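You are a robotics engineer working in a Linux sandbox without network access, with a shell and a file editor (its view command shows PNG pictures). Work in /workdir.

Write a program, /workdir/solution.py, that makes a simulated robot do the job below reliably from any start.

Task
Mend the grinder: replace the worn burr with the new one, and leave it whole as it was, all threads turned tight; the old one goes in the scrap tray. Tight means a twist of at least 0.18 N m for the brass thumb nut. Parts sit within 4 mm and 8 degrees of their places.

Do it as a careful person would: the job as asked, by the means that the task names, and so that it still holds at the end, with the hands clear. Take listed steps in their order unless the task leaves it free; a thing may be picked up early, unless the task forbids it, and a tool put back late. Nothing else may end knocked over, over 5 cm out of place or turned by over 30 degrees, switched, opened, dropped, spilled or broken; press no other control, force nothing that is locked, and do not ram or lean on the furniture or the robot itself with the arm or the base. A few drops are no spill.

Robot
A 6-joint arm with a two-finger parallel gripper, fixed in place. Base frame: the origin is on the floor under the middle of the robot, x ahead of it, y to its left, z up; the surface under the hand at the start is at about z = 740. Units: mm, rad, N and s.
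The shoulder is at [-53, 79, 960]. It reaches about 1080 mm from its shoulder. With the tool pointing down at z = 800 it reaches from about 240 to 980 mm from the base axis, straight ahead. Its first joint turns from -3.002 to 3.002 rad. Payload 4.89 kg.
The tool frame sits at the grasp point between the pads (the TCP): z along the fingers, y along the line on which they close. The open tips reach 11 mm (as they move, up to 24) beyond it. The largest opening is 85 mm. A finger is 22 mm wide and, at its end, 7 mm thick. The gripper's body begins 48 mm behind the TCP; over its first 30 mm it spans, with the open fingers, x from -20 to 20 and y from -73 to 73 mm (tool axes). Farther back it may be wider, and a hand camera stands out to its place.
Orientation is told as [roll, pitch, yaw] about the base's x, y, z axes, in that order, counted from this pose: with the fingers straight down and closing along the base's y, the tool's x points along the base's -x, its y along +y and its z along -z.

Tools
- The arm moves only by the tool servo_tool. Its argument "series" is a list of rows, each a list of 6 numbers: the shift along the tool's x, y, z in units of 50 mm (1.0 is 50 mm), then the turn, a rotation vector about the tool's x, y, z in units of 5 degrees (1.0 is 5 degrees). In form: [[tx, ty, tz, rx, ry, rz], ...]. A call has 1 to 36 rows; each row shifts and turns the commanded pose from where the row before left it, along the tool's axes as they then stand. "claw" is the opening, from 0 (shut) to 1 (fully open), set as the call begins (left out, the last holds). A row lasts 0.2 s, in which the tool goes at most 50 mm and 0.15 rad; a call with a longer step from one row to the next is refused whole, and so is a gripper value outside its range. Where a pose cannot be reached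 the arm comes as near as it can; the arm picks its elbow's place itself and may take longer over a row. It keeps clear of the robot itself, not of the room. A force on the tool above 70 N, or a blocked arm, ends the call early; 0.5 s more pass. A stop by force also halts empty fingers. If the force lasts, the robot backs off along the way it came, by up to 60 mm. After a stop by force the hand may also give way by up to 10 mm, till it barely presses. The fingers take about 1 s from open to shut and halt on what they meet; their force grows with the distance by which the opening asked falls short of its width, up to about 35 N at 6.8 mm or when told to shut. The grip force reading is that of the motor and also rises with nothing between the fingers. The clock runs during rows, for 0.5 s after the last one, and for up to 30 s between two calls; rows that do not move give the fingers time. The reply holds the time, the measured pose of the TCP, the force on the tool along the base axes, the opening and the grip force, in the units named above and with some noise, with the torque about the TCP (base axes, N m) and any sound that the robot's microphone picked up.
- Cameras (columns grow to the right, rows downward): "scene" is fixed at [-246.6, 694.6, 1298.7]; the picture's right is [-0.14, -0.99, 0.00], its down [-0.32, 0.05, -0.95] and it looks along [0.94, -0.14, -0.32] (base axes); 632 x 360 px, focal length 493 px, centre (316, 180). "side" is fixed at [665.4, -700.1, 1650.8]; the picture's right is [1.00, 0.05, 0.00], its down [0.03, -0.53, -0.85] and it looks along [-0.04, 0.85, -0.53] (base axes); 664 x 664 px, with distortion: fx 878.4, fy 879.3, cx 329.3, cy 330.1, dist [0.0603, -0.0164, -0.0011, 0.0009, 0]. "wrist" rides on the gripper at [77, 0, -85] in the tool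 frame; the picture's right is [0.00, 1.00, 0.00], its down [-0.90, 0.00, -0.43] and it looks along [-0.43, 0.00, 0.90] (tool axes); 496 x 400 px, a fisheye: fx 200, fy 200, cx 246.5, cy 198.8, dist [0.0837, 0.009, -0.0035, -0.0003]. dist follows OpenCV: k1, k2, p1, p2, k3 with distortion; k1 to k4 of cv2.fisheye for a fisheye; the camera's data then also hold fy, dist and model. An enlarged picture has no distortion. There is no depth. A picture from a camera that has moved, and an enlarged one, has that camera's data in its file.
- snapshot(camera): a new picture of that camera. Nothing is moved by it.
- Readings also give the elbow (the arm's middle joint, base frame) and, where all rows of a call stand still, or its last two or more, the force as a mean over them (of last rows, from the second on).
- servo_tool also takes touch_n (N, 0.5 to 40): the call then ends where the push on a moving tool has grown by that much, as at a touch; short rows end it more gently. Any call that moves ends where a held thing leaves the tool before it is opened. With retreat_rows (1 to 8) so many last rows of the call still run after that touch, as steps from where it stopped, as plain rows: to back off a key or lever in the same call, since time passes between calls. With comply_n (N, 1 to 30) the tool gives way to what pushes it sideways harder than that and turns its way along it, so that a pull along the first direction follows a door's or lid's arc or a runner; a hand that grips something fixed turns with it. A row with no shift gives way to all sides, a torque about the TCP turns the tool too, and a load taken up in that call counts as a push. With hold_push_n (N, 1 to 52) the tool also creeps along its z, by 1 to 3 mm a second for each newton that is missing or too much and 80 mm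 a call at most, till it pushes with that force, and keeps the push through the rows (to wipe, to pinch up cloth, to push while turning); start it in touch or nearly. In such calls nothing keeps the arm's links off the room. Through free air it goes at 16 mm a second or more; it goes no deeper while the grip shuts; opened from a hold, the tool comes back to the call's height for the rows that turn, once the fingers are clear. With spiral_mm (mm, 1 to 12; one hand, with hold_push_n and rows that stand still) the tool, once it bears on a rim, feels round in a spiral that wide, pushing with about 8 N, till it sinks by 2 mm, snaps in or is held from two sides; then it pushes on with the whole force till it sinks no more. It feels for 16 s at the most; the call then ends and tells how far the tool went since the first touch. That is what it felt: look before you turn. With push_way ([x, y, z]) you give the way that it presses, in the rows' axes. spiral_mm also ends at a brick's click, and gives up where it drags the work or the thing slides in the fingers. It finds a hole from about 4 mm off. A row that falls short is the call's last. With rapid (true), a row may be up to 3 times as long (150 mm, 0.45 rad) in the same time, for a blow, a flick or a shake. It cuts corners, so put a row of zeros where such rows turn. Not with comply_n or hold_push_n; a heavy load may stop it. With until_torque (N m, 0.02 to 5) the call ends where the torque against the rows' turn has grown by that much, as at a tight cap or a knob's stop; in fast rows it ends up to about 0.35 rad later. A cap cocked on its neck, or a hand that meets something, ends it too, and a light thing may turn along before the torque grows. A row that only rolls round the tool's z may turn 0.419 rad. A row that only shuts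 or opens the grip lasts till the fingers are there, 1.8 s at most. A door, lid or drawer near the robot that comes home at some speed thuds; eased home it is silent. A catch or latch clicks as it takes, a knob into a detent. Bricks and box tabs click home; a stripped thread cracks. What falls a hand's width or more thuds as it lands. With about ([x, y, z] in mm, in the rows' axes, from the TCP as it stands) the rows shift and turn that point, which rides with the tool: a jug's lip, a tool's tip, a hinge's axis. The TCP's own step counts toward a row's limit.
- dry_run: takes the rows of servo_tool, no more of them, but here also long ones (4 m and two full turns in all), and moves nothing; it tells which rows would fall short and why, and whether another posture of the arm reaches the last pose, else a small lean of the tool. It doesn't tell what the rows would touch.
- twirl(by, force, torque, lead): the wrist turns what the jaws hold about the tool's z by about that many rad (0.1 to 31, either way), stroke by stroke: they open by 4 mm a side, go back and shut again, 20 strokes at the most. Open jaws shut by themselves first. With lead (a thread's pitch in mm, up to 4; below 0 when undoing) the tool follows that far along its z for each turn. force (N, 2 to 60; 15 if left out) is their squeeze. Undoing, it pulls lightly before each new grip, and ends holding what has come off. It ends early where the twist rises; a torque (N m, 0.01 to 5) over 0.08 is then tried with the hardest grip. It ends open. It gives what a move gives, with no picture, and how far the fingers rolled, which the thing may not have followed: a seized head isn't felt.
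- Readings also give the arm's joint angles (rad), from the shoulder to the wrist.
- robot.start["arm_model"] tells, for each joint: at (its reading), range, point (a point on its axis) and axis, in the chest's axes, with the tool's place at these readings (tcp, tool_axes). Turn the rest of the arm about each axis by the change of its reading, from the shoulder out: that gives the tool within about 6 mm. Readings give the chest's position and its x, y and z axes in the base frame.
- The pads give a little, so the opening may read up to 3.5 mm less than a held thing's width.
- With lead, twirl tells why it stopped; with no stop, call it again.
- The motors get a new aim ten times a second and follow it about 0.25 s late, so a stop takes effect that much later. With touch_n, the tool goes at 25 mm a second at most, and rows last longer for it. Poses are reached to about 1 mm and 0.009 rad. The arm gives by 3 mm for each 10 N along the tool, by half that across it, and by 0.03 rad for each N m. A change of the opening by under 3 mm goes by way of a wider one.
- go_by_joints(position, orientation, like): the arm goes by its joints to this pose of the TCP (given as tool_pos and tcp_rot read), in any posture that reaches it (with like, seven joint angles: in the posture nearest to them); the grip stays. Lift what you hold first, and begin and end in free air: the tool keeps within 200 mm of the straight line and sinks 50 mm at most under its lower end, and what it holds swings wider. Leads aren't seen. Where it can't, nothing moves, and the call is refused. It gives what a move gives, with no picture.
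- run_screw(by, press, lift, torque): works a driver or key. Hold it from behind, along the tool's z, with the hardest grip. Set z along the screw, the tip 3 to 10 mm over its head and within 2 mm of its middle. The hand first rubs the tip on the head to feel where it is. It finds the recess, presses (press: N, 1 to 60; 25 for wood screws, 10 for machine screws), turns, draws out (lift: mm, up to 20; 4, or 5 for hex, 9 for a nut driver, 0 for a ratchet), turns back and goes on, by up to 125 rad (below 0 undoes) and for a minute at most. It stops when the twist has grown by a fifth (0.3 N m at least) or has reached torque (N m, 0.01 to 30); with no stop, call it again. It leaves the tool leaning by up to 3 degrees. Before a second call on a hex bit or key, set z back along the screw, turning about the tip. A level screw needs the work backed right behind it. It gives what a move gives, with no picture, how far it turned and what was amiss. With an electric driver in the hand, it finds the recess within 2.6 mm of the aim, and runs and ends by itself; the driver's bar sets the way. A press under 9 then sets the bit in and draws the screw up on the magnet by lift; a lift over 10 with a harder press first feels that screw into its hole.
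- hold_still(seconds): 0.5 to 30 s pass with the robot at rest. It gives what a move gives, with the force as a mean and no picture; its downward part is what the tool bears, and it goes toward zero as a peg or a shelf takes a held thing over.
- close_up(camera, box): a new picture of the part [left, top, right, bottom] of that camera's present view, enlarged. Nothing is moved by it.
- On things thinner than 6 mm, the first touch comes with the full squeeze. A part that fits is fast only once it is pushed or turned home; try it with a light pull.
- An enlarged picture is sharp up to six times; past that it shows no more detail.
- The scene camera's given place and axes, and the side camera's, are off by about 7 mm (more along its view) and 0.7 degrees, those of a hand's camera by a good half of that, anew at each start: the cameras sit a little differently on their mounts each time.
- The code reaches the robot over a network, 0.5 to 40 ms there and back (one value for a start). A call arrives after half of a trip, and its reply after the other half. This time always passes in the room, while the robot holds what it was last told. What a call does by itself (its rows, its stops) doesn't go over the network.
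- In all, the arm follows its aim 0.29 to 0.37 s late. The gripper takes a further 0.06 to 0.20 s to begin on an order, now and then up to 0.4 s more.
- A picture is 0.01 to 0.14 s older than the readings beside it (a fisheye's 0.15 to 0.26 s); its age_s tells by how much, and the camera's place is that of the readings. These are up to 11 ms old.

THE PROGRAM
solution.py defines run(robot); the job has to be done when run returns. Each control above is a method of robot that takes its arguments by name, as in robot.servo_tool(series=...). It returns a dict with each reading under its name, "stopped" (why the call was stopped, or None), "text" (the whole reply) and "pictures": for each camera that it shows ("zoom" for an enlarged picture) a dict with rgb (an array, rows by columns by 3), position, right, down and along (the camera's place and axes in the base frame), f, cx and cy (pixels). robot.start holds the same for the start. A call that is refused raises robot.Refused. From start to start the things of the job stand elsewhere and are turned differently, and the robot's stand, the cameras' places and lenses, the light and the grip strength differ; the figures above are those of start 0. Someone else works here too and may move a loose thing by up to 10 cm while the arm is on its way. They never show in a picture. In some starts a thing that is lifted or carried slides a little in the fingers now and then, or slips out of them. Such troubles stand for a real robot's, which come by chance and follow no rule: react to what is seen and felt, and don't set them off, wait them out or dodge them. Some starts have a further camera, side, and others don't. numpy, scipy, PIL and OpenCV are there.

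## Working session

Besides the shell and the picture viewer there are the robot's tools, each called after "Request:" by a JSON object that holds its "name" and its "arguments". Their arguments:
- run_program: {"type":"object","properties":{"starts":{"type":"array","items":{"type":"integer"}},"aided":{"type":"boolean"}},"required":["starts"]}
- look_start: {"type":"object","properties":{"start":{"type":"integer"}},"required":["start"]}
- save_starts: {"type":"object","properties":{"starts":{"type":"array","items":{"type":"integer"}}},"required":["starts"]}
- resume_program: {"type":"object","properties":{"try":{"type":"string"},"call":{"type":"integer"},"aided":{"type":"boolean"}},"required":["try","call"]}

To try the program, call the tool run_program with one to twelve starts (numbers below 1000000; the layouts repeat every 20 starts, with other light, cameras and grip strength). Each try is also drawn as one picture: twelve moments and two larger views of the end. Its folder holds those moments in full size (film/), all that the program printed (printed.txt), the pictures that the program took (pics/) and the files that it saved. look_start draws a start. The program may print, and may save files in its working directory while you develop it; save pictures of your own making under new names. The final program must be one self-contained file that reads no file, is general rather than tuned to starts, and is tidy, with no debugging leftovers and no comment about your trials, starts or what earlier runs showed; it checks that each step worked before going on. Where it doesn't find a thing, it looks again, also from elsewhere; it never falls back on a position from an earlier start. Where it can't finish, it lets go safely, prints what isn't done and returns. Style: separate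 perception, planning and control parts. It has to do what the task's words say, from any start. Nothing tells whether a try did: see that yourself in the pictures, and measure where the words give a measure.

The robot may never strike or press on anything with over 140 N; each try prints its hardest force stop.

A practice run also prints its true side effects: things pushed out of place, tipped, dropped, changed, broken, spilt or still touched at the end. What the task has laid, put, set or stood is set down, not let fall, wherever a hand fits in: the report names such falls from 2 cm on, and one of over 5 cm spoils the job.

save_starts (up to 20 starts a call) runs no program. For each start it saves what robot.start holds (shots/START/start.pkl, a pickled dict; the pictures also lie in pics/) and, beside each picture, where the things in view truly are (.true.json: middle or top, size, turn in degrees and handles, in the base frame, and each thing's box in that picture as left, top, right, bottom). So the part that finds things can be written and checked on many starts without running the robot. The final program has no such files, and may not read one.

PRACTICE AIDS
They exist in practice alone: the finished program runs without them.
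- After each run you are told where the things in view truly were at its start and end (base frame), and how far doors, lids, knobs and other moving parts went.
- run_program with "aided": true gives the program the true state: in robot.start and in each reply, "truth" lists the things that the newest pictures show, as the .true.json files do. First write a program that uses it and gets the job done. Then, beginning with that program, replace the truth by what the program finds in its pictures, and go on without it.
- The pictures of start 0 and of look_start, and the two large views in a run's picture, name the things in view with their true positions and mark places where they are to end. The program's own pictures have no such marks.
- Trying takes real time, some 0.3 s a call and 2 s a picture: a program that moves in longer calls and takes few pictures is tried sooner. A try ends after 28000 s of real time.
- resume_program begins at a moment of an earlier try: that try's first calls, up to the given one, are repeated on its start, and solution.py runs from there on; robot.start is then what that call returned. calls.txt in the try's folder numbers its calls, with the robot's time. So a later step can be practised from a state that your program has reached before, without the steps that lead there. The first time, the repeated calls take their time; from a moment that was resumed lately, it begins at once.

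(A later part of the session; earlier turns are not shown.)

```bash
cd /workdir && cat src/g_control.py src/h_looking.py
```

```text
# =============================================================================
# Control
# =============================================================================

ROW_SHIFT, ROW_TURN, MOST_ROWS = 50.0, np.radians(5), 36
STILL = [0.0] * 6


def paced(poses, step):
    """A pose for each row along a chain of poses, at most step apart, starting and ending slowly."""
    marks = np.cumsum([0] + [max(np.linalg.norm(b.p - a.p) / step, np.linalg.norm(turn_between(a.R, b.R)) / 0.13)
                             for a, b in zip(poses, poses[1:])])
    if marks[-1] < 0.1 / step:
        return []
    rows = np.arange(int(marks[-1]) + 4)
    speeds = np.minimum(1, np.minimum((rows + 1) / 2.5, (len(rows) - rows) / 4))
    places = np.interp(np.cumsum(speeds) / speeds.sum() * marks[-1], marks, np.arange(len(poses)))
    links = np.minimum(places.astype(int), len(poses) - 2)
    return [poses[link].toward(poses[link + 1], place - link) for link, place in zip(links, places)]


class Arm:
    """Moves the tool through poses, and keeps the commanded pose (aim) and the latest readings."""

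    def __init__(self, robot):
        self.robot = robot
        self._read(robot.start)
        self.aim = self.pose

    def _read(self, reply):
        self.pose = Pose(reply['tool_pos'], Rotation.from_euler('xyz', reply['tcp_rot']).as_matrix() @ TOOL_DOWN)
        self.width, self.stopped = reply['width'], reply['stopped'] or ''

    def _send(self, rows, **options):
        self._read(self.robot.servo_tool(series=rows, **options))
        if self.stopped or 'hold_push_n' in options:
            self.aim = self.pose
        if 'left the tool' in self.stopped:
            raise Dropped('the part slipped out of the fingers')
        if 'passed its limit' in self.stopped or (self.stopped and set(options) <= {'claw'}):
            raise Setback('the arm was stopped: ' + self.stopped)

    def follow(self, poses, rest=2, **options):
        """One row for each pose, then rows at rest; ends early at a stop that the options ask for."""
        poses = list(poses) + [poses[-1] if poses else self.aim] * rest
        for first in range(0, len(poses), MOST_ROWS):
            rows = []
            for pose in poses[first:first + MOST_ROWS]:
                shift, twist = self.aim.local(pose.p), turn_between(self.aim.R, pose.R) @ self.aim.R
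                shift, twist = shift * (np.linalg.norm(shift) > 0.1), twist * (np.linalg.norm(twist) > 0.002)
                rows.append([*(shift / ROW_SHIFT).tolist(), *(twist / ROW_TURN).tolist()])
                self.aim = self.aim @ Pose(shift, turn(twist))
            self._send(rows, **options)
            if self.stopped:
                return

    def move(self, poses, **options):
        """Follows poses through free air. The arm's error is mostly chance, so little of it is taken as bias."""
        self.follow(poses, **options)
        error = self.pose.p - self.aim.p
        if np.linalg.norm(error) > 8:
            self.aim = self.pose
            raise Setback('the arm fell short of its pose')
        self.aim = self.aim.toward(self.pose, 0.15)

    def advance(self, way, length, touch, step):
        """Goes straight along a direction; tells whether a touch of that many N stopped it."""
        start = self.aim
        gone = np.cumsum(np.minimum(step, 1 + 0.4 * np.arange(length + 1)))
        self.follow([start.shifted(way * each) for each in [*gone[gone < length], length]], touch_n=touch)
        if self.stopped:
            self.aim = start.shifted(way * ((self.pose.p - start.p) @ way))
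        return bool(self.stopped)

    def probe(self, height, touch, step=2.0):
        """Goes straight up or down to a height, or until a touch."""
        rise = height - self.aim.p[2]
        return self.advance(UP * np.sign(rise), abs(rise), touch, step)

    def fingers(self, opening):
        self._send([STILL], claw=opening / FULL_OPENING)

    def feel_for_hole(self):
        self._send([STILL] * 3, hold_push_n=8, spiral_mm=3)

    def roll_pressing(self, by, push, **options):
        """Rolls about the tool's z, clockwise from above, while pushing along it."""
        count = int(abs(by) / 0.135) + 1
        self._send([[0.0] * 5 + [by / count / ROW_TURN]] * count + [STILL] * 2, hold_push_n=push, **options)

    def twirl(self, direction, torque):
        """Screws what is between the fingers down (1) or up (-1); returns the robot's account of it."""
        reply = self.robot.twirl(by=31 * direction, force=20, torque=torque, lead=THREAD_PITCH * direction)
        self._read(reply)
        self.aim = self.pose
        return reply['text']


class Camera:
    """The wrist camera."""

    def __init__(self, robot, arm, scene):
        self.robot, self.arm, self.scene = robot, arm, scene
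        self.sample = robot.start['pictures']['wrist']
        self.mount = arm.pose.inverse() @ View(self.sample).camera

    def _view(self, picture):
        tool = self.arm.pose
        return View(picture, tool, self.mount, hand_blocks(tool, self.arm.width) + self.scene.screens())

    def snapshot(self):
        return self._view(self.robot.snapshot(camera='wrist')['pictures']['wrist'])

    def zoom(self, point, radius):
        """An enlarged view of what lies within the radius of the point."""
        whole = self._view(self.sample)
        half = np.clip(radius * whole.scale(point), 20, 120)
        centre = np.clip(whole.project(point), half, whole.size - half)
        box = np.rint([centre - half, centre + half]).astype(int).ravel().tolist()
        return self._view(self.robot.close_up(camera='wrist', box=box)['pictures']['zoom'])


class Hand:
    """Takes, carries, sets down, fits and screws parts."""

    def __init__(self, arm, camera, planner, scene):
        self.arm, self.camera, self.planner, self.scene = arm, camera, planner, scene
        self.grip = None

    @property
    def held(self):
        return self.grip and self.grip.part

    def held_pose(self):
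        return self.arm.pose @ self.grip.pose

    def travel(self, goal, opening=FULL_OPENING):
        """Up, over all that is in the way, and down to the goal; empty fingers take the opening on the way."""
        arm = self.arm
        outline = [hand_points(round(arm.width))[0],
                   self.held.solid(self.grip.pose).points(12) if self.held else hand_points(opening)[0]]
        way = self.planner.route(arm.aim, goal, np.vstack(outline))
        rise, onward = paced([arm.aim, way[0]], 15), paced(way, 25 if self.held else 40) + paced([way[-1], goal], 15)
        if self.held or abs(arm.width - opening) < 3:
            arm.move(rise + onward)
        else:
            arm.follow(rise, rest=0)
            arm.move(onward, claw=opening / FULL_OPENING)
        self._check_width()

    def _check_width(self):
        if self.held and abs(self.arm.width - self.grip.hold.width) > 6:
            raise Dropped(f'the {self.held.name} is not between the fingers')

    def take(self, part, tool, hold):
        """Comes in to the tool pose along the fingers, and grips the part."""
        fingertips = tool.apply(UP * tip_reach(hold.opening))
        back = ((fingertips - part.solid(self.scene.poses[part]).points()) @ tool.axis).max() + 8
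        hover = tool.shifted(-back * tool.axis)
        self.travel(hover.shifted(UP * 8), hold.opening)
        self.arm.move(paced([self.arm.aim, hover], 6))
        length = (tool.p - self.arm.aim.p) @ tool.axis
        if self.arm.advance(tool.axis, length, 6, 3.0) and (tool.p - self.arm.pose.p) @ tool.axis > 1.5:
            self.arm.advance(-tool.axis, length, 15, 3.0)
            raise Setback(f'the fingers met something short of the {part.name}')
        self.arm.fingers(0)
        if abs(self.arm.width - hold.width) > 4:
            self.arm.fingers(hold.opening)
            raise Setback(f'the fingers missed the {part.name}')
        self.grip = Grip(part, hold, tool.inverse() @ self.scene.poses.pop(part))

    def lift(self):
        """Draws the held part off the grinder or the table; tells whether it came free."""
        part, pose, start = self.held, self.held_pose(), self.arm.aim.p[2]
        rise = 0 if self.scene.on_table(part, pose) else self.scene.seat(part).p[2] + part.entry - part.extent(pose)[0]
        if self.arm.probe(start + max(rise, 0) + 8, 8, 4.0):
            self.arm.probe(start, 15)
            return False
        self._check_width()
        return True

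    def release(self):
        """Opens the fingers, and notes where the part is likely to lie."""
        part, pose, opening, scene = self.held, self.held_pose(), self.grip.hold.opening, self.scene
        if scene.on_table(part, pose):
            pose = part.settled(pose, scene.floor(part.middle(pose)))
        scene.poses[part], self.grip = scene.corrected(part, pose), None
        self.arm.fingers(opening)

    def _delivery(self, goals):
        tool = self.planner.delivery(self.grip, goals)
        if tool is None:
            raise Setback(f'there is no clear way to put the {self.held.name} down')
        return tool

    def bring(self, goals, entry=0.0):
        """Carries the held part to just over where it will touch; returns the tool's height at the goal."""
        part = self.held
        self.travel(self._delivery(goals).shifted(UP * (entry + 16)))
        pose = self.held_pose()
        view = self.camera.zoom(part.middle(pose), 1.25 * part.radius + 10)
        quality, pose = find_in_hand(part, pose, view)
        if quality > 0.75 * part.proof:
            self.grip.pose = view.tool.inverse() @ pose
        tool = self._delivery(goals)
        hover = tool.shifted(UP * (entry + 5))
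        if apart(hover.p, self.arm.aim.p) > 6 or np.linalg.norm(turn_between(hover.R, self.arm.aim.R)) > 0.1:
            self.travel(hover.shifted(UP * 11))
        self.arm.move(paced([self.arm.aim, hover], 6))
        return tool.p[2]

    def set_down(self, goals):
        height = self.bring(goals)
        for touch in (3, 6):
            self.arm.probe(height - 12, touch, 1.5)
            if self.arm.pose.p[2] < height + 4:
                return self.release()
        raise Setback(f'something is under the {self.held.name}')

    def insert(self, goals):
        """Lowers the held part onto its seat, feeling for the way where it catches."""
        part = self.held
        for _ in range(2):
            height = self.bring(goals, part.entry)
            for catch in range(4):
                if catch:
                    self.arm.feel_for_hole()
                if not self.arm.probe(height - 7, 5):
                    raise Setback(f'there is no seat under the {part.name}')
                if self.arm.pose.p[2] < height + 2.5:
                    return self.release()
            self.lift()
        raise Setback(f'the {part.name} does not go down to its seat')

    def unscrew(self):
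        """Turns the held nut up its thread; tells whether it came off and is still held."""
        if 'still held' not in self.arm.twirl(-1, 0.6):
            return False
        self.arm.fingers(0)
        return self.lift()

    def start_thread(self, goals):
        """Sets the held nut on the shaft, turns it back till it lies true, then on until it holds."""
        for _ in range(3):
            height = self.bring(goals, NUT.entry)
            self.arm.probe(height, 3, 1.0)
            if self.arm.pose.p[2] > height + NUT.entry:
                self.arm.feel_for_hole()
            self.arm.roll_pressing(-2.1, 4)
            self.arm.roll_pressing(4.5, 4, until_torque=0.25)
            if not self.lift():
                return self.release()
        raise Setback('the thumb nut does not catch its thread')

    def tighten(self):
        """Screws the held nut home; tells whether the twist rose to tight."""
        return any('rose to the torque' in self.arm.twirl(1, 1.7 * TIGHT_TORQUE) for _ in range(3))


# =============================================================================
# Looking: takes the camera to where things are, and keeps the scene up to date
# =============================================================================

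CLOSE_SLANT, HIGH_SLANT = 0.37, 0.12
ORBIT = (-2.2, -0.75, 0.75, 2.2)
# Yaw, pitch and roll of the tool, and its distance from the lid, for calibrating the camera.
CALIBRATION = [(0, 0, 0, 150), (1.5, 0, 0.3, 110), (1.5, 0, 0, 72), (0, -0.35, 0, 72), (0, 0, 0, 72),
               (-1.5, 0, 0, 72), (-1.5, 0.2, 0, 130)]
# How far short of the grinder and to its left the hand stands, and its lean, for a view of the table.
OVERVIEWS = [(260, 0, 0.25), (170, -230, 0.0), (170, 230, 0.3)]


class Lookout:
    def __init__(self, robot, hand, camera, planner, scene):
        self.robot, self.hand, self.camera, self.planner, self.scene = robot, hand, camera, planner, scene

    def get_bearings(self):
        """Finds the grinder, calibrates the camera on its lid, and finds what else is on the table."""
        scene = self.scene
        scene.grinder = self.find_grinder()
        scene.poses = {part: scene.seat(part) for part in [*COVERS, WORN_BURR]}
        self.calibrate()
        self.map_table()
        return self.locate(NEW_BURR)

    def overview(self, target, short, aside, lean):
        outward = unit(target * FLAT)
        spot = outward * np.clip(apart(target, 0) - short, 350, 680) + aside * np.cross(UP, outward)
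        tool = Pose(at_height(spot, self.scene.level + 420), reaching(target, 0, lean))
        self.hand.travel(self.planner.within_reach(tool))
        return self.camera.snapshot()

    def views(self, point, radius, distance):
        """Two enlarged views of a point from different sides."""
        views = []
        for tool in self.planner.vantage(point, distance, CLOSE_SLANT, (-30, 30)):
            self.hand.travel(tool)
            views.append(self.camera.zoom(point, radius))
        return views

    def orbit(self, point, radius, distance):
        """Enlarged views of a point from all round, as far as the arm gets there."""
        views = []
        for yaw in ORBIT:
            with suppress(Setback):
                self.hand.travel(self.planner.vantage(point, distance, CLOSE_SLANT, yaws=[yaw])[0])
                views.append(self.camera.zoom(point, radius))
        return views

    def grinder_guesses(self):
        level = self.scene.level
        if self.scene.grinder:
            yield self.scene.grinder.p
        yield from spot_red_body([View(self.robot.snapshot(camera='scene')['pictures']['scene'])], level)
        yield from spot_red_body([self.camera.snapshot()], level)
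        for way in bearing(self.hand.arm.pose.p) + np.array([0, 0.6, -0.6]):
            yield from spot_red_body([self.overview(600 * heading(way), 250, 0, 0.25)], level)

    def find_grinder(self):
        for guess in self.grinder_guesses():
            view = self.overview(guess, *OVERVIEWS[0])
            quality, pose = find_fixture(GRINDER_BODY, [view], guess, square(105, 5), 5, circle(48))
            if quality > 0.5:
                return pose
        raise Setback('the grinder is not to be seen')

    def calibrate(self):
        scene, views = self.scene, []
        middle = scene.seat(LID).apply(UP * 10)
        for yaw, pitch, roll, distance in CALIBRATION:
            R = reaching(middle, yaw) @ turn(EY * pitch) @ turn(-EX * roll)
            tool = Pose(middle - distance * R[:, 2], R)
            if self.planner.posture(tool) is not None:
                self.hand.travel(tool)
                views.append(self.camera.zoom(middle, 65))
        mount, lid = calibrate(views, scene.seat(LID), self.camera.mount)
        if support(LID.shape, lid, views) < 0.5:
            raise Setback('the lid does not show clearly enough to calibrate the camera')
        self.camera.mount, scene.level = mount, lid.p[2] - LID.seat
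        scene.move_grinder(Pose.level(at_height(lid.p, scene.level), scene.grinder.yaw))

    def map_table(self):
        scene = self.scene
        views = [self.overview(scene.grinder.p, *place) for place in OVERVIEWS]
        scene.table = TableMap(views, scene.grinder.p)
        scene.tray = find_on_table(TRAY, views, scene, 1, np.arange(0, 180, 10), 0.5) or scene.tray
        scene.card = find_on_table(CARD, views, scene, 3, span(80, 5), 0.4) or scene.card

    def look_round(self):
        """Finds anew all that stands on the table, but for the parts."""
        pose = self.find_grinder()
        if apart(pose.p, self.scene.grinder.p) > 5:
            self.scene.move_grinder(pose)
        self.map_table()

    def locate_tray(self):
        scene = self.scene
        for _ in range(3):
            if scene.tray:
                self.hand.travel(self.planner.vantage(scene.tray.p, 240, CLOSE_SLANT)[0])
                view = self.camera.zoom(scene.tray.p + UP * 25, 130)
                quality, pose = find_fixture(TRAY, [view], scene.tray.p, square(100, 4), 4, circle(36)[:18])
                if quality > 0.45:
                    scene.tray = pose
                    return
            self.look_round()
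        raise Setback('the scrap tray is not to be seen')

    def locate_shaft(self):
        scene = self.scene
        for _ in range(3):
            views = self.views(scene.grinder.apply(UP * 125), 70, 190)
            quality, pose = find_fixture(GRINDER_TOP, views, scene.grinder.p, square(12, 1.5), 1.5, [scene.grinder.yaw])
            if quality > 0.4:
                if apart(pose.p, scene.grinder.p) > 0.8:
                    scene.move_grinder(pose)
                return
            self.look_round()
        raise Setback('the shaft is not to be seen')

    def sightings(self, part, centre):
        """Places round the centre where a high view shows something that may be the part."""
        try:
            self.hand.travel(self.planner.vantage(centre + UP * 110, 320, HIGH_SLANT)[0])
        except Setback:
            return []
        return strange_spots(self.camera.zoom(centre, 260), self.scene, part)[:3]

    def tiles(self, near, spacing):
        """The centres of high views that cover the table, the nearest first."""
        centres = near + square(660, spacing)
        centres = centres[(self.scene.table.to_edge(centres) > 0) & (np.abs(apart(centres, 0) - 620) < 430)]
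        return centres[np.argsort(apart(centres, near))]

    def likely_places(self, part):
        """Where the middle of a missing part may be, ever less likely, and how far from there along each axis."""
        scene, close = self.scene, 14 + 0.4 * part.radius
        near = part.middle(scene.poses[part]) if part in scene.poses else scene.grinder.p

        def between(point, reach, low, high):
            return at_height(point, scene.level + (low + high) / 2), np.array([reach, reach, (high - low) / 2])

        def on_table(point, reach):
            return between(point, reach, 0, part.size + 16)

        def sighted(centres):
            return (on_table(spot, close) for centre in centres for spot in self.sightings(part, centre))

        def on_grinder():
            return between(scene.grinder.p, 62, 108, part.seat + part.entry + part.height + 4)

        def beside_grinder():
            return [on_table(scene.grinder.apply(side), 62) for side in 95 * np.array([-EY, EX, -EX, EY])]

        if part not in scene.poses:
            yield from sighted(self.tiles(near, 330))
        elif apart(near, scene.grinder.p) < 130:
            yield on_grinder() if near[2] > scene.level + 100 else on_table(near, close)
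            yield from sighted([scene.grinder.p])
            yield from beside_grinder()
        else:
            if near[2] < scene.level + 70:
                yield on_table(near, close)
            yield from sighted([at_height(near, scene.level)])
        for spacing in (330, 220):
            self.look_round()
            yield from sighted(self.tiles(near, spacing))
            yield on_grinder()
            if scene.tray:
                yield on_table(scene.tray.p, 62)
            yield from beside_grinder()
            yield on_table(near, 62)

    def inspect(self, part, middle, reach):
        """The pose of a part that lies in any attitude within reach of the middle; or None."""
        radius = 1.15 * reach[0] + part.radius
        views = self.orbit(middle, radius, 160 + 0.7 * radius)
        if len(views) < 2:
            return None
        quality, pose = find_anyhow(part, views, self.scene, middle, reach)
        if reach[0] > 50 and quality > 0.8 * part.proof:
            return self.inspect(part, part.middle(pose), np.full(3, 6 + 0.2 * part.radius))
        return pose if quality > part.proof else None

    def confirm(self, part):
        """The pose of a part that lies about where it is believed to; or None."""
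        guess = self.scene.poses[part]
        with suppress(Setback):
            views = self.views(part.middle(guess), 1.25 * part.radius + 12, 140 + 0.3 * part.radius + part.height / 2)
            quality, pose = find_part(part, guess, views, self.scene)
            return pose if quality > part.proof else None

    def search(self, part):
        self.scene.missing = part
        for middle, reach in self.likely_places(part):
            pose = self.inspect(part, middle, reach)
            if pose:
                self.scene.missing = None
                return pose
        raise Stuck(f'the {part.name} is not to be seen')

    def locate(self, part):
        """Finds a part from close by, wherever it has got to, and returns its pose."""
        scene = self.scene
        expected = part in scene.poses and part is not scene.missing
        pose = (self.confirm(part) if expected else None) or self.search(part)
        if scene.seated(part, pose) and apart(pose.p, scene.grinder.p) > part.play:
            scene.move_grinder(Pose(at_height(pose.p, scene.level), scene.grinder.R))
        scene.poses[part] = scene.corrected(part, pose)
        return scene.poses[part]
```

```bash
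cd /workdir && cat src/i_job.py src/z_debug.py src/z_drop.py
```

```text
# =============================================================================
# The job
# =============================================================================

ATTEMPTS = 12
STACK = [NEW_BURR, *COVERS[::-1]]


class Job:
    def __init__(self, robot):
        self.robot, self.scene, self.arm = robot, Scene(), Arm(robot)
        camera = Camera(robot, self.arm, self.scene)
        self.planner = Planner(self.scene, Kinematics(robot.start))
        self.hand = Hand(self.arm, camera, self.planner, self.scene)
        self.lookout = Lookout(robot, self.hand, camera, self.planner, self.scene)
        self.fallen = set()
        self.tight = self.shaken = False

    def steps(self):
        """(what the step is, an attempt at it that tells whether it is done), in order."""
        return [('look the table over', self.lookout.get_bearings),
                *[(f'take off the {part.name}', self.step(part, self.is_parked, self.park)) for part in COVERS],
                ('put the worn burr in the scrap tray', self.step(WORN_BURR, self.is_scrapped, self.scrap)),
                *[(f'fit the {part.name}', self.step(part, self.is_fitted, self.fit)) for part in STACK]]

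    def step(self, part, done, act):
        """An attempt that looks at the part, and acts on it unless the look shows that the step is done."""
        def attempt():
            pose = self.lookout.locate(part)
            if done(part, pose):
                return True
            try:
                act(part, pose)
            except Blocked:
                self.make_room(part, pose)
            return False
        return attempt

    def achieve(self, attempt):
        for _ in range(ATTEMPTS):
            try:
                if attempt():
                    return
            except (Setback, self.robot.Refused) as trouble:
                print(f'Trying again: {trouble}.')
                self.shaken = True
                self.let_go(trouble)
        raise Stuck(f'{ATTEMPTS} attempts have failed')

    def take(self, part, tool, hold):
        """Grips the part and lifts it; tells whether it came free."""
        self.hand.take(part, tool, hold)
        self.fallen.discard(part)
        return self.hand.lift()

    def pick(self, part, pose, choices):
        """Takes the part, by any grip, for the first of these goals that it can be brought to; returns those."""
        plan = (self.planner.pickup(part, top_grips(part), choices[:1])
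                or self.planner.pickup(part, other_grips(self.scene, part, pose), choices))
        if plan is None:
            raise Blocked(f'there is no clear way to take the {part.name}')
        tool, hold, goals = plan
        self.tight = self.tight and part is not NUT
        if self.take(part, tool, hold) or (part is NUT and self.scene.on_axis(part, pose) and self.hand.unscrew()):
            return goals
        self.hand.release()
        return None

    def park(self, part, pose):
        """Stands the part on the free table, or failing that, lays it there so that it is easier to take."""
        if part.keyed and self.scene.seated(part, pose):
            self.scene.turns.setdefault(part, wrap(pose.yaw - self.scene.grinder.yaw, part.period))
        spots = self.planner.free_spots(part, pose.p)
        goals = self.pick(part, pose, [partial(rest_goals, spots, tilt) for tilt in np.radians(part.rests)])
        if goals:
            self.hand.set_down(goals)

    def make_room(self, part, pose):
        """Parks the topmost of the parts that crowd this one."""
        crowd = self.scene.neighbours(part, pose)
        if not crowd:
            raise Setback(f'there is no clear way to take the {part.name}')
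        self.shaken = True
        self.park(crowd[0], self.lookout.locate(crowd[0]))

    def is_parked(self, part, pose):
        return self.scene.on_table(part, pose) and pose.tilt < 0.1 and not self.scene.in_tray(pose.p)

    def scrap(self, part, pose):
        if self.scene.tray is None:
            self.lookout.locate_tray()
        tilts = sorted(np.radians(part.rests), key=lambda tilt: abs(tilt - pose.tilt))
        goals = self.pick(part, pose, [partial(tray_goals, self.scene, tilt) for tilt in tilts])
        if goals:
            self.lookout.locate_tray()
            self.hand.set_down(goals)

    def is_scrapped(self, part, pose):
        if not self.scene.on_table(part, pose):
            return False
        self.lookout.locate_tray()
        if not self.scene.in_tray(part.middle(pose)) or part in self.fallen:
            return False
        self.lookout.locate_shaft()
        return True

    def fit(self, part, pose):
        if self.shaken and self.scene.on_table(part, pose):
            return self.check_under(part)
        goals = partial(seat_goals, self.scene)
        plan = self.planner.pickup(part, top_grips(part), [goals])
        astray = self.shaken and not self.scene.on_axis(part, pose)
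        if plan is None or astray or (part is NUT and self.tight):
            return self.park(part, pose)
        if self.take(part, *plan[:2]):
            return self.hand.start_thread(goals) if part is NUT else self.hand.insert(goals)
        if part is NUT and self.scene.on_axis(part, pose):
            self.tight = self.hand.tighten()
        self.hand.release()

    def check_under(self, part):
        """Makes sure, after a setback, that what the part is to be fitted on is still in place."""
        if part is STACK[0]:
            self.lookout.locate_shaft()
        else:
            self.achieve(self.step(STACK[STACK.index(part) - 1], self.is_fitted, self.fit))
        self.shaken = False

    def is_fitted(self, part, pose):
        return (self.scene.seated(part, pose) and not self.scene.twisted(part, pose)
                and part not in self.fallen and (part is not NUT or self.tight))

    def let_go(self, trouble):
        """Frees the hand after a setback, without letting anything fall."""
        hand, part = self.hand, self.hand.held
        if part is None:
            return
        if not isinstance(trouble, Dropped):
            try:
                if hand.lift():
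                    pose = hand.held_pose()
                    spots = self.planner.free_spots(part, pose.p)
                    return hand.set_down(partial(rest_goals, spots, part.nearest_rest(pose)))
            except Dropped as loss:
                trouble = loss
            except (Setback, self.robot.Refused):
                self.arm.probe(self.scene.level, 4)
        if isinstance(trouble, Dropped):
            self.fallen.add(part)
            self.scene.missing = part
        hand.release()

    def withdraw(self):
        """Takes the empty hand up and back, clear of the work."""
        here = self.arm.pose.p
        tool = Pose(at_height(450 * unit(here * FLAT), self.scene.level + 420), reaching(here))
        try:
            self.hand.travel(self.planner.within_reach(tool))
        except (Setback, self.robot.Refused) as trouble:
            print(f'The hand is not fully withdrawn: {trouble}.')


def run(robot):
    job = Job(robot)
    steps = job.steps()
    try:
        while steps:
            job.achieve(steps[0][1])
            print(f'Done: {steps.pop(0)[0]}.')
    except (Stuck, Setback, robot.Refused) as trouble:
        print(f'Stopped: {trouble}. Not done: {"; ".join(name for name, _ in steps)}.')
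        job.let_go(trouble)
    job.withdraw()


# ---------------------------------------------------------------- test harness (not in the final program)
import pickle as _pk, time as _tm, traceback as _tb, builtins as _bi
np.set_printoptions(precision=2, suppress=True, linewidth=250)
_LOG = open('log.txt', 'w'); _DATA = []; _S = dict(n=0, t=0, truth={}, job=None, cpu=_tm.process_time())
_NAMES = {'lid': 'grinder lid', 'hopper': 'grinder hopper', 'thumb nut': 'brass thumb nut', 'auger': 'bean auger'}
def _log(*a): _bi.print('[%d %.0f]' % (_S['n'], _S['t']), *a, file=_LOG, flush=True)
def print(*a):
    _log('PRINT', *a)
    if not a[0].startswith('Done'): _bi.print('[%d]' % _S['n'], *a)
_SKIP = ('time_s', 'tool_pos', 'tcp_rot', 'contact_force', 'ft_torque', 'width', 'grasp_force', 'joint angles', 'elbow', 'chest position', 'chest axes', "joints allow a turn about the tool's z of", 'mean force')
class _Proxy:
    def __init__(s, r): s._r = r; s.start = r.start; s.Refused = r.Refused
    def __getattr__(s, name):
        def call(**kw):
            cpu = _tm.process_time() - _S['cpu']
            r = getattr(s._r, name)(**kw); _S['n'] += 1; _S['t'] = r.get('time_s', _S['t']); _S['cpu'] = _tm.process_time()
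            for t in r.get('truth') or []: _S['truth'][t['name']] = dict(t, n=_S['n'])
            k = {a: (len(b) if a == 'series' else round(b, 2) if isinstance(b, float) else b) for a, b in kw.items()}
            if 'tool_pos' in r:
                arm = _S['job'].arm
                extra = [l[:170] for l in r['text'].split('\n') if l.split(':')[0] not in _SKIP]
                _log('  .', name, k, 'p', r['tool_pos'], 'e', np.array(r['tool_pos']) - arm.aim.p, 'r', r['tcp_rot'], 'F', r.get('mean force', r['contact_force']), 'T', r['ft_torque'], 'w', r['width'], r['grasp_force'], 'q7', r['joint angles'][-1], extra or '', 'cpu %.1f' % cpu if cpu > 2 else '')
            else:
                _log('  .', name, k, 'cpu %.1f' % cpu if cpu > 2 else '')
                j = _S['job']; pic = dict(list(r['pictures'].values())[0])
                pic['rgb'] = cv2.imencode('.png', np.asarray(pic['rgb']))[1].tobytes()
                m = j.hand.camera.mount
                _DATA.append(dict(n=_S['n'], tag=name, pic=pic, p=j.arm.pose.p, R=j.arm.pose.R, w=j.arm.width, mount=(m.p, m.R), truth=r.get('truth'), scene=_scene(j.scene)))
            return r
        return call
def _scene(s):
    f = lambda p: p and (p.p, p.R)
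    return dict(level=s.level, grinder=f(s.grinder), tray=f(s.tray), card=f(s.card), poses={k.name: f(v) for k, v in s.poses.items()}, warmth=s.table and s.table.warmth)
def _ps(p): return p and '%s yaw %.1f tilt %.1f' % (p.p, np.degrees(p.yaw), np.degrees(p.tilt))
def _err(part, pose):
    t = _S['truth'].get(_NAMES.get(part.name, part.name))
    if not t or pose is None or 'centre' not in t: return ''
    return 'ERR %s true yaw %s tilt %s (@%d)' % (part.middle(pose) - t['centre'], t.get('yaw'), t.get('tilt'), t['n'])
def _wrap(owner, name, show):
    f = owner[name] if isinstance(owner, dict) else getattr(owner, name)
    def g(*a, **k):
        r = f(*a, **k); _log(name.upper(), show(r, *a, **k)); return r
    owner.__setitem__(name, g) if isinstance(owner, dict) else setattr(owner, name, g)
_G = globals()
_wrap(_G, 'find_part', lambda r, part, g, v, s: '%s v%d q %.2f %s %s' % (part.name, len(v), r[0], _ps(r[1]), _err(part, r[1])))
_wrap(_G, 'find_anyhow', lambda r, part, v, s, m, reach: '%s v%d at %s reach %.0f q %.2f G%s %s %s' % (part.name, len(v), s.grinder.local(m).round(), reach[0], r[0], r[1] and s.grinder.local(part.middle(r[1])).round(), _ps(r[1]), _err(part, r[1])))
_wrap(_G, 'find_in_hand', lambda r, part, pose, v: '%s q %.2f slid %s tipped %.1f spin %.1f %s' % (part.name, r[0], (r[1].p - pose.p) @ v.tool.R, np.degrees(angle(r[1].axis, pose.axis)), np.degrees(wrap(r[1].yaw - pose.yaw)), _err(part, r[1])))
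_wrap(_G, 'find_fixture', lambda r, shape, *a: '%s q %.2f %s' % ([k for k in ('TRAY', 'CARD', 'GRINDER_BODY', 'GRINDER_TOP') if _G[k] is shape][0], r[0], _ps(r[1])))
_wrap(_G, 'calibrate', lambda r, v, *a: 'mount %s lid %s q %.2f %s' % (r[0].p, r[1].p, support(LID.shape, r[1], v), _err(LID, r[1])))
_wrap(_G, 'strange_spots', lambda r, *a: [s[:2].round() for s in r])
_wrap(Hand, 'bring', lambda r, h, *a: '%s height %.1f' % (h.held.name, r))
_wrap(Planner, 'pickup', lambda r, pl, part, g, c: '%s %s %s' % (part.name, 'top' if isinstance(g, list) else 'any', r and (_ps(r[0]), r[1].width, 'choice', c.index(r[2]))))
_wrap(Scene, 'move_grinder', lambda r, s, p: _ps(p))
_init = Job.__init__
def _job_init(self, robot): _init(self, robot); _S['job'] = self
Job.__init__ = _job_init
_main = run
def run(robot):
    try: _main(_Proxy(robot))
    except Exception:
        _log(_tb.format_exc()); _bi.print('CRASH', _tb.format_exc()[-300:])
    finally: _pk.dump(_DATA, open('data.pkl', 'wb'))


# ---------------------------------------------------------------- drop harness (not in the final program)
_D = dict(p=0.5, left=None, most=7, n=0, rng=None, only=None, far=0.6)
_take, _follow = Hand.take, Arm.follow
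def _take2(self, part, tool, hold):
    _D['left'] = None
    pose = self.scene.poses[part]
    _take(self, part, tool, hold)
    if _D['rng'] is None: _D['rng'] = np.random.default_rng(int(abs(self.camera.mount.p[0]) * 1e5) + _D.get('seed', 0))
    r = _D['rng']
    if pose.tilt < 0.3 and _D['n'] < _D['most'] and r.random() < _D['p'] and (not _D['only'] or part.name in _D['only']):
        _D['left'] = r.uniform(60, 260) if r.random() < _D['far'] else r.uniform(30, 60)
def _follow2(self, poses, rest=2, **o):
    hand = _S['job'].hand; poses = list(poses)
    if hand.held and _D['left'] is not None and poses:
        last = self.aim
        for k, pose in enumerate(poses):
            _D['left'] -= np.linalg.norm(pose.p - last.p); last = pose
            if _D['left'] < 0:
                _follow(self, poses[:k + 1], 0, **o)
                if self.stopped: _D['left'] = 30; return
                _D['left'] = None; _D['n'] += 1
                hp = hand.held_pose()
                _log('DROP', hand.held.name, 'foot %.0f over table, in grinder frame' % (hp.p[2] - hand.scene.level), hand.scene.grinder.local(hp.p))
                self._read(self.robot.servo_tool(series=[STILL] * 3, claw=min(85, self.width + 16) / 85))
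                raise Dropped('dropped by the harness')
    _follow(self, poses, rest, **o)
Hand.take, Arm.follow = _take2, _follow2
```

```bash
cd /workdir && ./build.sh src/z_debug.py && cat ev.sh calls.sh show.py
```

```text
1967 solution.py
#!/bin/bash
# ev.sh run from to : events only
awk -v a=$2 -v b=$3 '{n=substr($1,2)+0; if (n>=a && n<=b) print}' runs/$1/log.txt | grep -v "^\[[0-9 ]*\]   \." | sed 's/  */ /g; s/ true yaw/ ty/; s/FIND_//' | cut -c1-${4:-170}
#!/bin/bash
# calls.sh run from to
awk -v a=$2 -v b=$3 '{n=substr($1,2)+0; if (n>=a && n<=b) print}' runs/$1/log.txt | sed "s/  */ /g; s/\. servo_tool //; s/'series': //; s/'//g; s/ r \[[^]]*\]//; s/; the commanded pose.*//; s/ q7 [-0-9.]*//" | cut -c1-${4:-230}
from pt import *
# show.py size run:n,n,n run:n ...
ims=[];L=[]
for a in sys.argv[2:]:
    run,ns=a.split(':'); D=pics(run)
    for n in ns.split(','):
        ks=[k for k in D if int(n.split('-')[0])<=k<=int(n.split('-')[-1])]
        for k in ks: ims.append(D[k]['pic']['rgb']); L.append('%s %d'%(run,k))
size=int(sys.argv[1]); sheet(ims,min(len(ims),1500//size),size=size,labels=L,gamma=0.8)
```

Request:
{"name": "run_program", "arguments": {"starts": [112,113], "aided": true}}

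```text
start 112: the program ran to its end; ended at 1215 s after 367 calls; force stops 0; side effects: none; picture: runs/025_start112/film.png
truly, at the start (base frame, mm): new burr middle [619.0, 589.0, 752.0], turned 97.0 degrees; ring carrier middle [548.0, 456.0, 874.0], turned -45.0 degrees; hopper gasket middle [548.0, 456.0, 874.0], turned -45.0 degrees; grinder hopper middle [548.0, 456.0, 922.0], turned -45.0 degrees; grinder lid middle [548.0, 456.0, 972.0], turned -45.0 degrees; scrap tray top [803.0, 286.0, 744.0], turned -45.0 degrees
truly, at the end (base frame, mm): new burr middle [548.0, 456.0, 867.0], turned 23.0 degrees; ring carrier middle [548.0, 455.0, 874.0], turned -46.0 degrees; hopper gasket middle [548.0, 455.0, 874.0], turned -46.0 degrees; grinder hopper middle [548.0, 455.0, 922.0], turned -113.0 degrees; grinder lid middle [548.0, 456.0, 972.0], turned -45.0 degrees; worn burr middle [800.0, 285.0, 756.0], turned -75.0 degrees; scrap tray top [803.0, 286.0, 744.0], turned -45.0 degrees; coffee grinder middle [527.0, 435.0, 821.0], turned -45.0 degrees
[295] Trying again: there is no seat under the hopper.

start 113: the program ran to its end; ended at 1064 s after 328 calls; force stops 0; side effects: none; picture: runs/025_start113/film.png
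truly, at the start (base frame, mm): new burr middle [742.0, 546.0, 752.0], turned 80.0 degrees; ring carrier middle [654.0, 421.0, 874.0], turned -45.0 degrees; hopper gasket middle [654.0, 421.0, 874.0], turned -45.0 degrees; grinder hopper middle [654.0, 421.0, 922.0], turned -45.0 degrees; grinder lid middle [654.0, 421.0, 972.0], turned -45.0 degrees; scrap tray top [909.0, 251.0, 744.0], turned -45.0 degrees; coffee grinder middle [633.0, 400.0, 821.0], turned -45.0 degrees
truly, at the end (base frame, mm): new burr middle [655.0, 421.0, 867.0], turned 110.0 degrees; ring carrier middle [654.0, 420.0, 874.0], turned -46.0 degrees; hopper gasket middle [654.0, 420.0, 874.0], turned -45.0 degrees; grinder hopper middle [653.0, 420.0, 922.0], turned -45.0 degrees; grinder lid middle [654.0, 421.0, 972.0], turned -45.0 degrees; worn burr middle [909.0, 250.0, 756.0], turned -72.0 degrees; scrap tray top [909.0, 251.0, 744.0], turned -45.0 degrees
```

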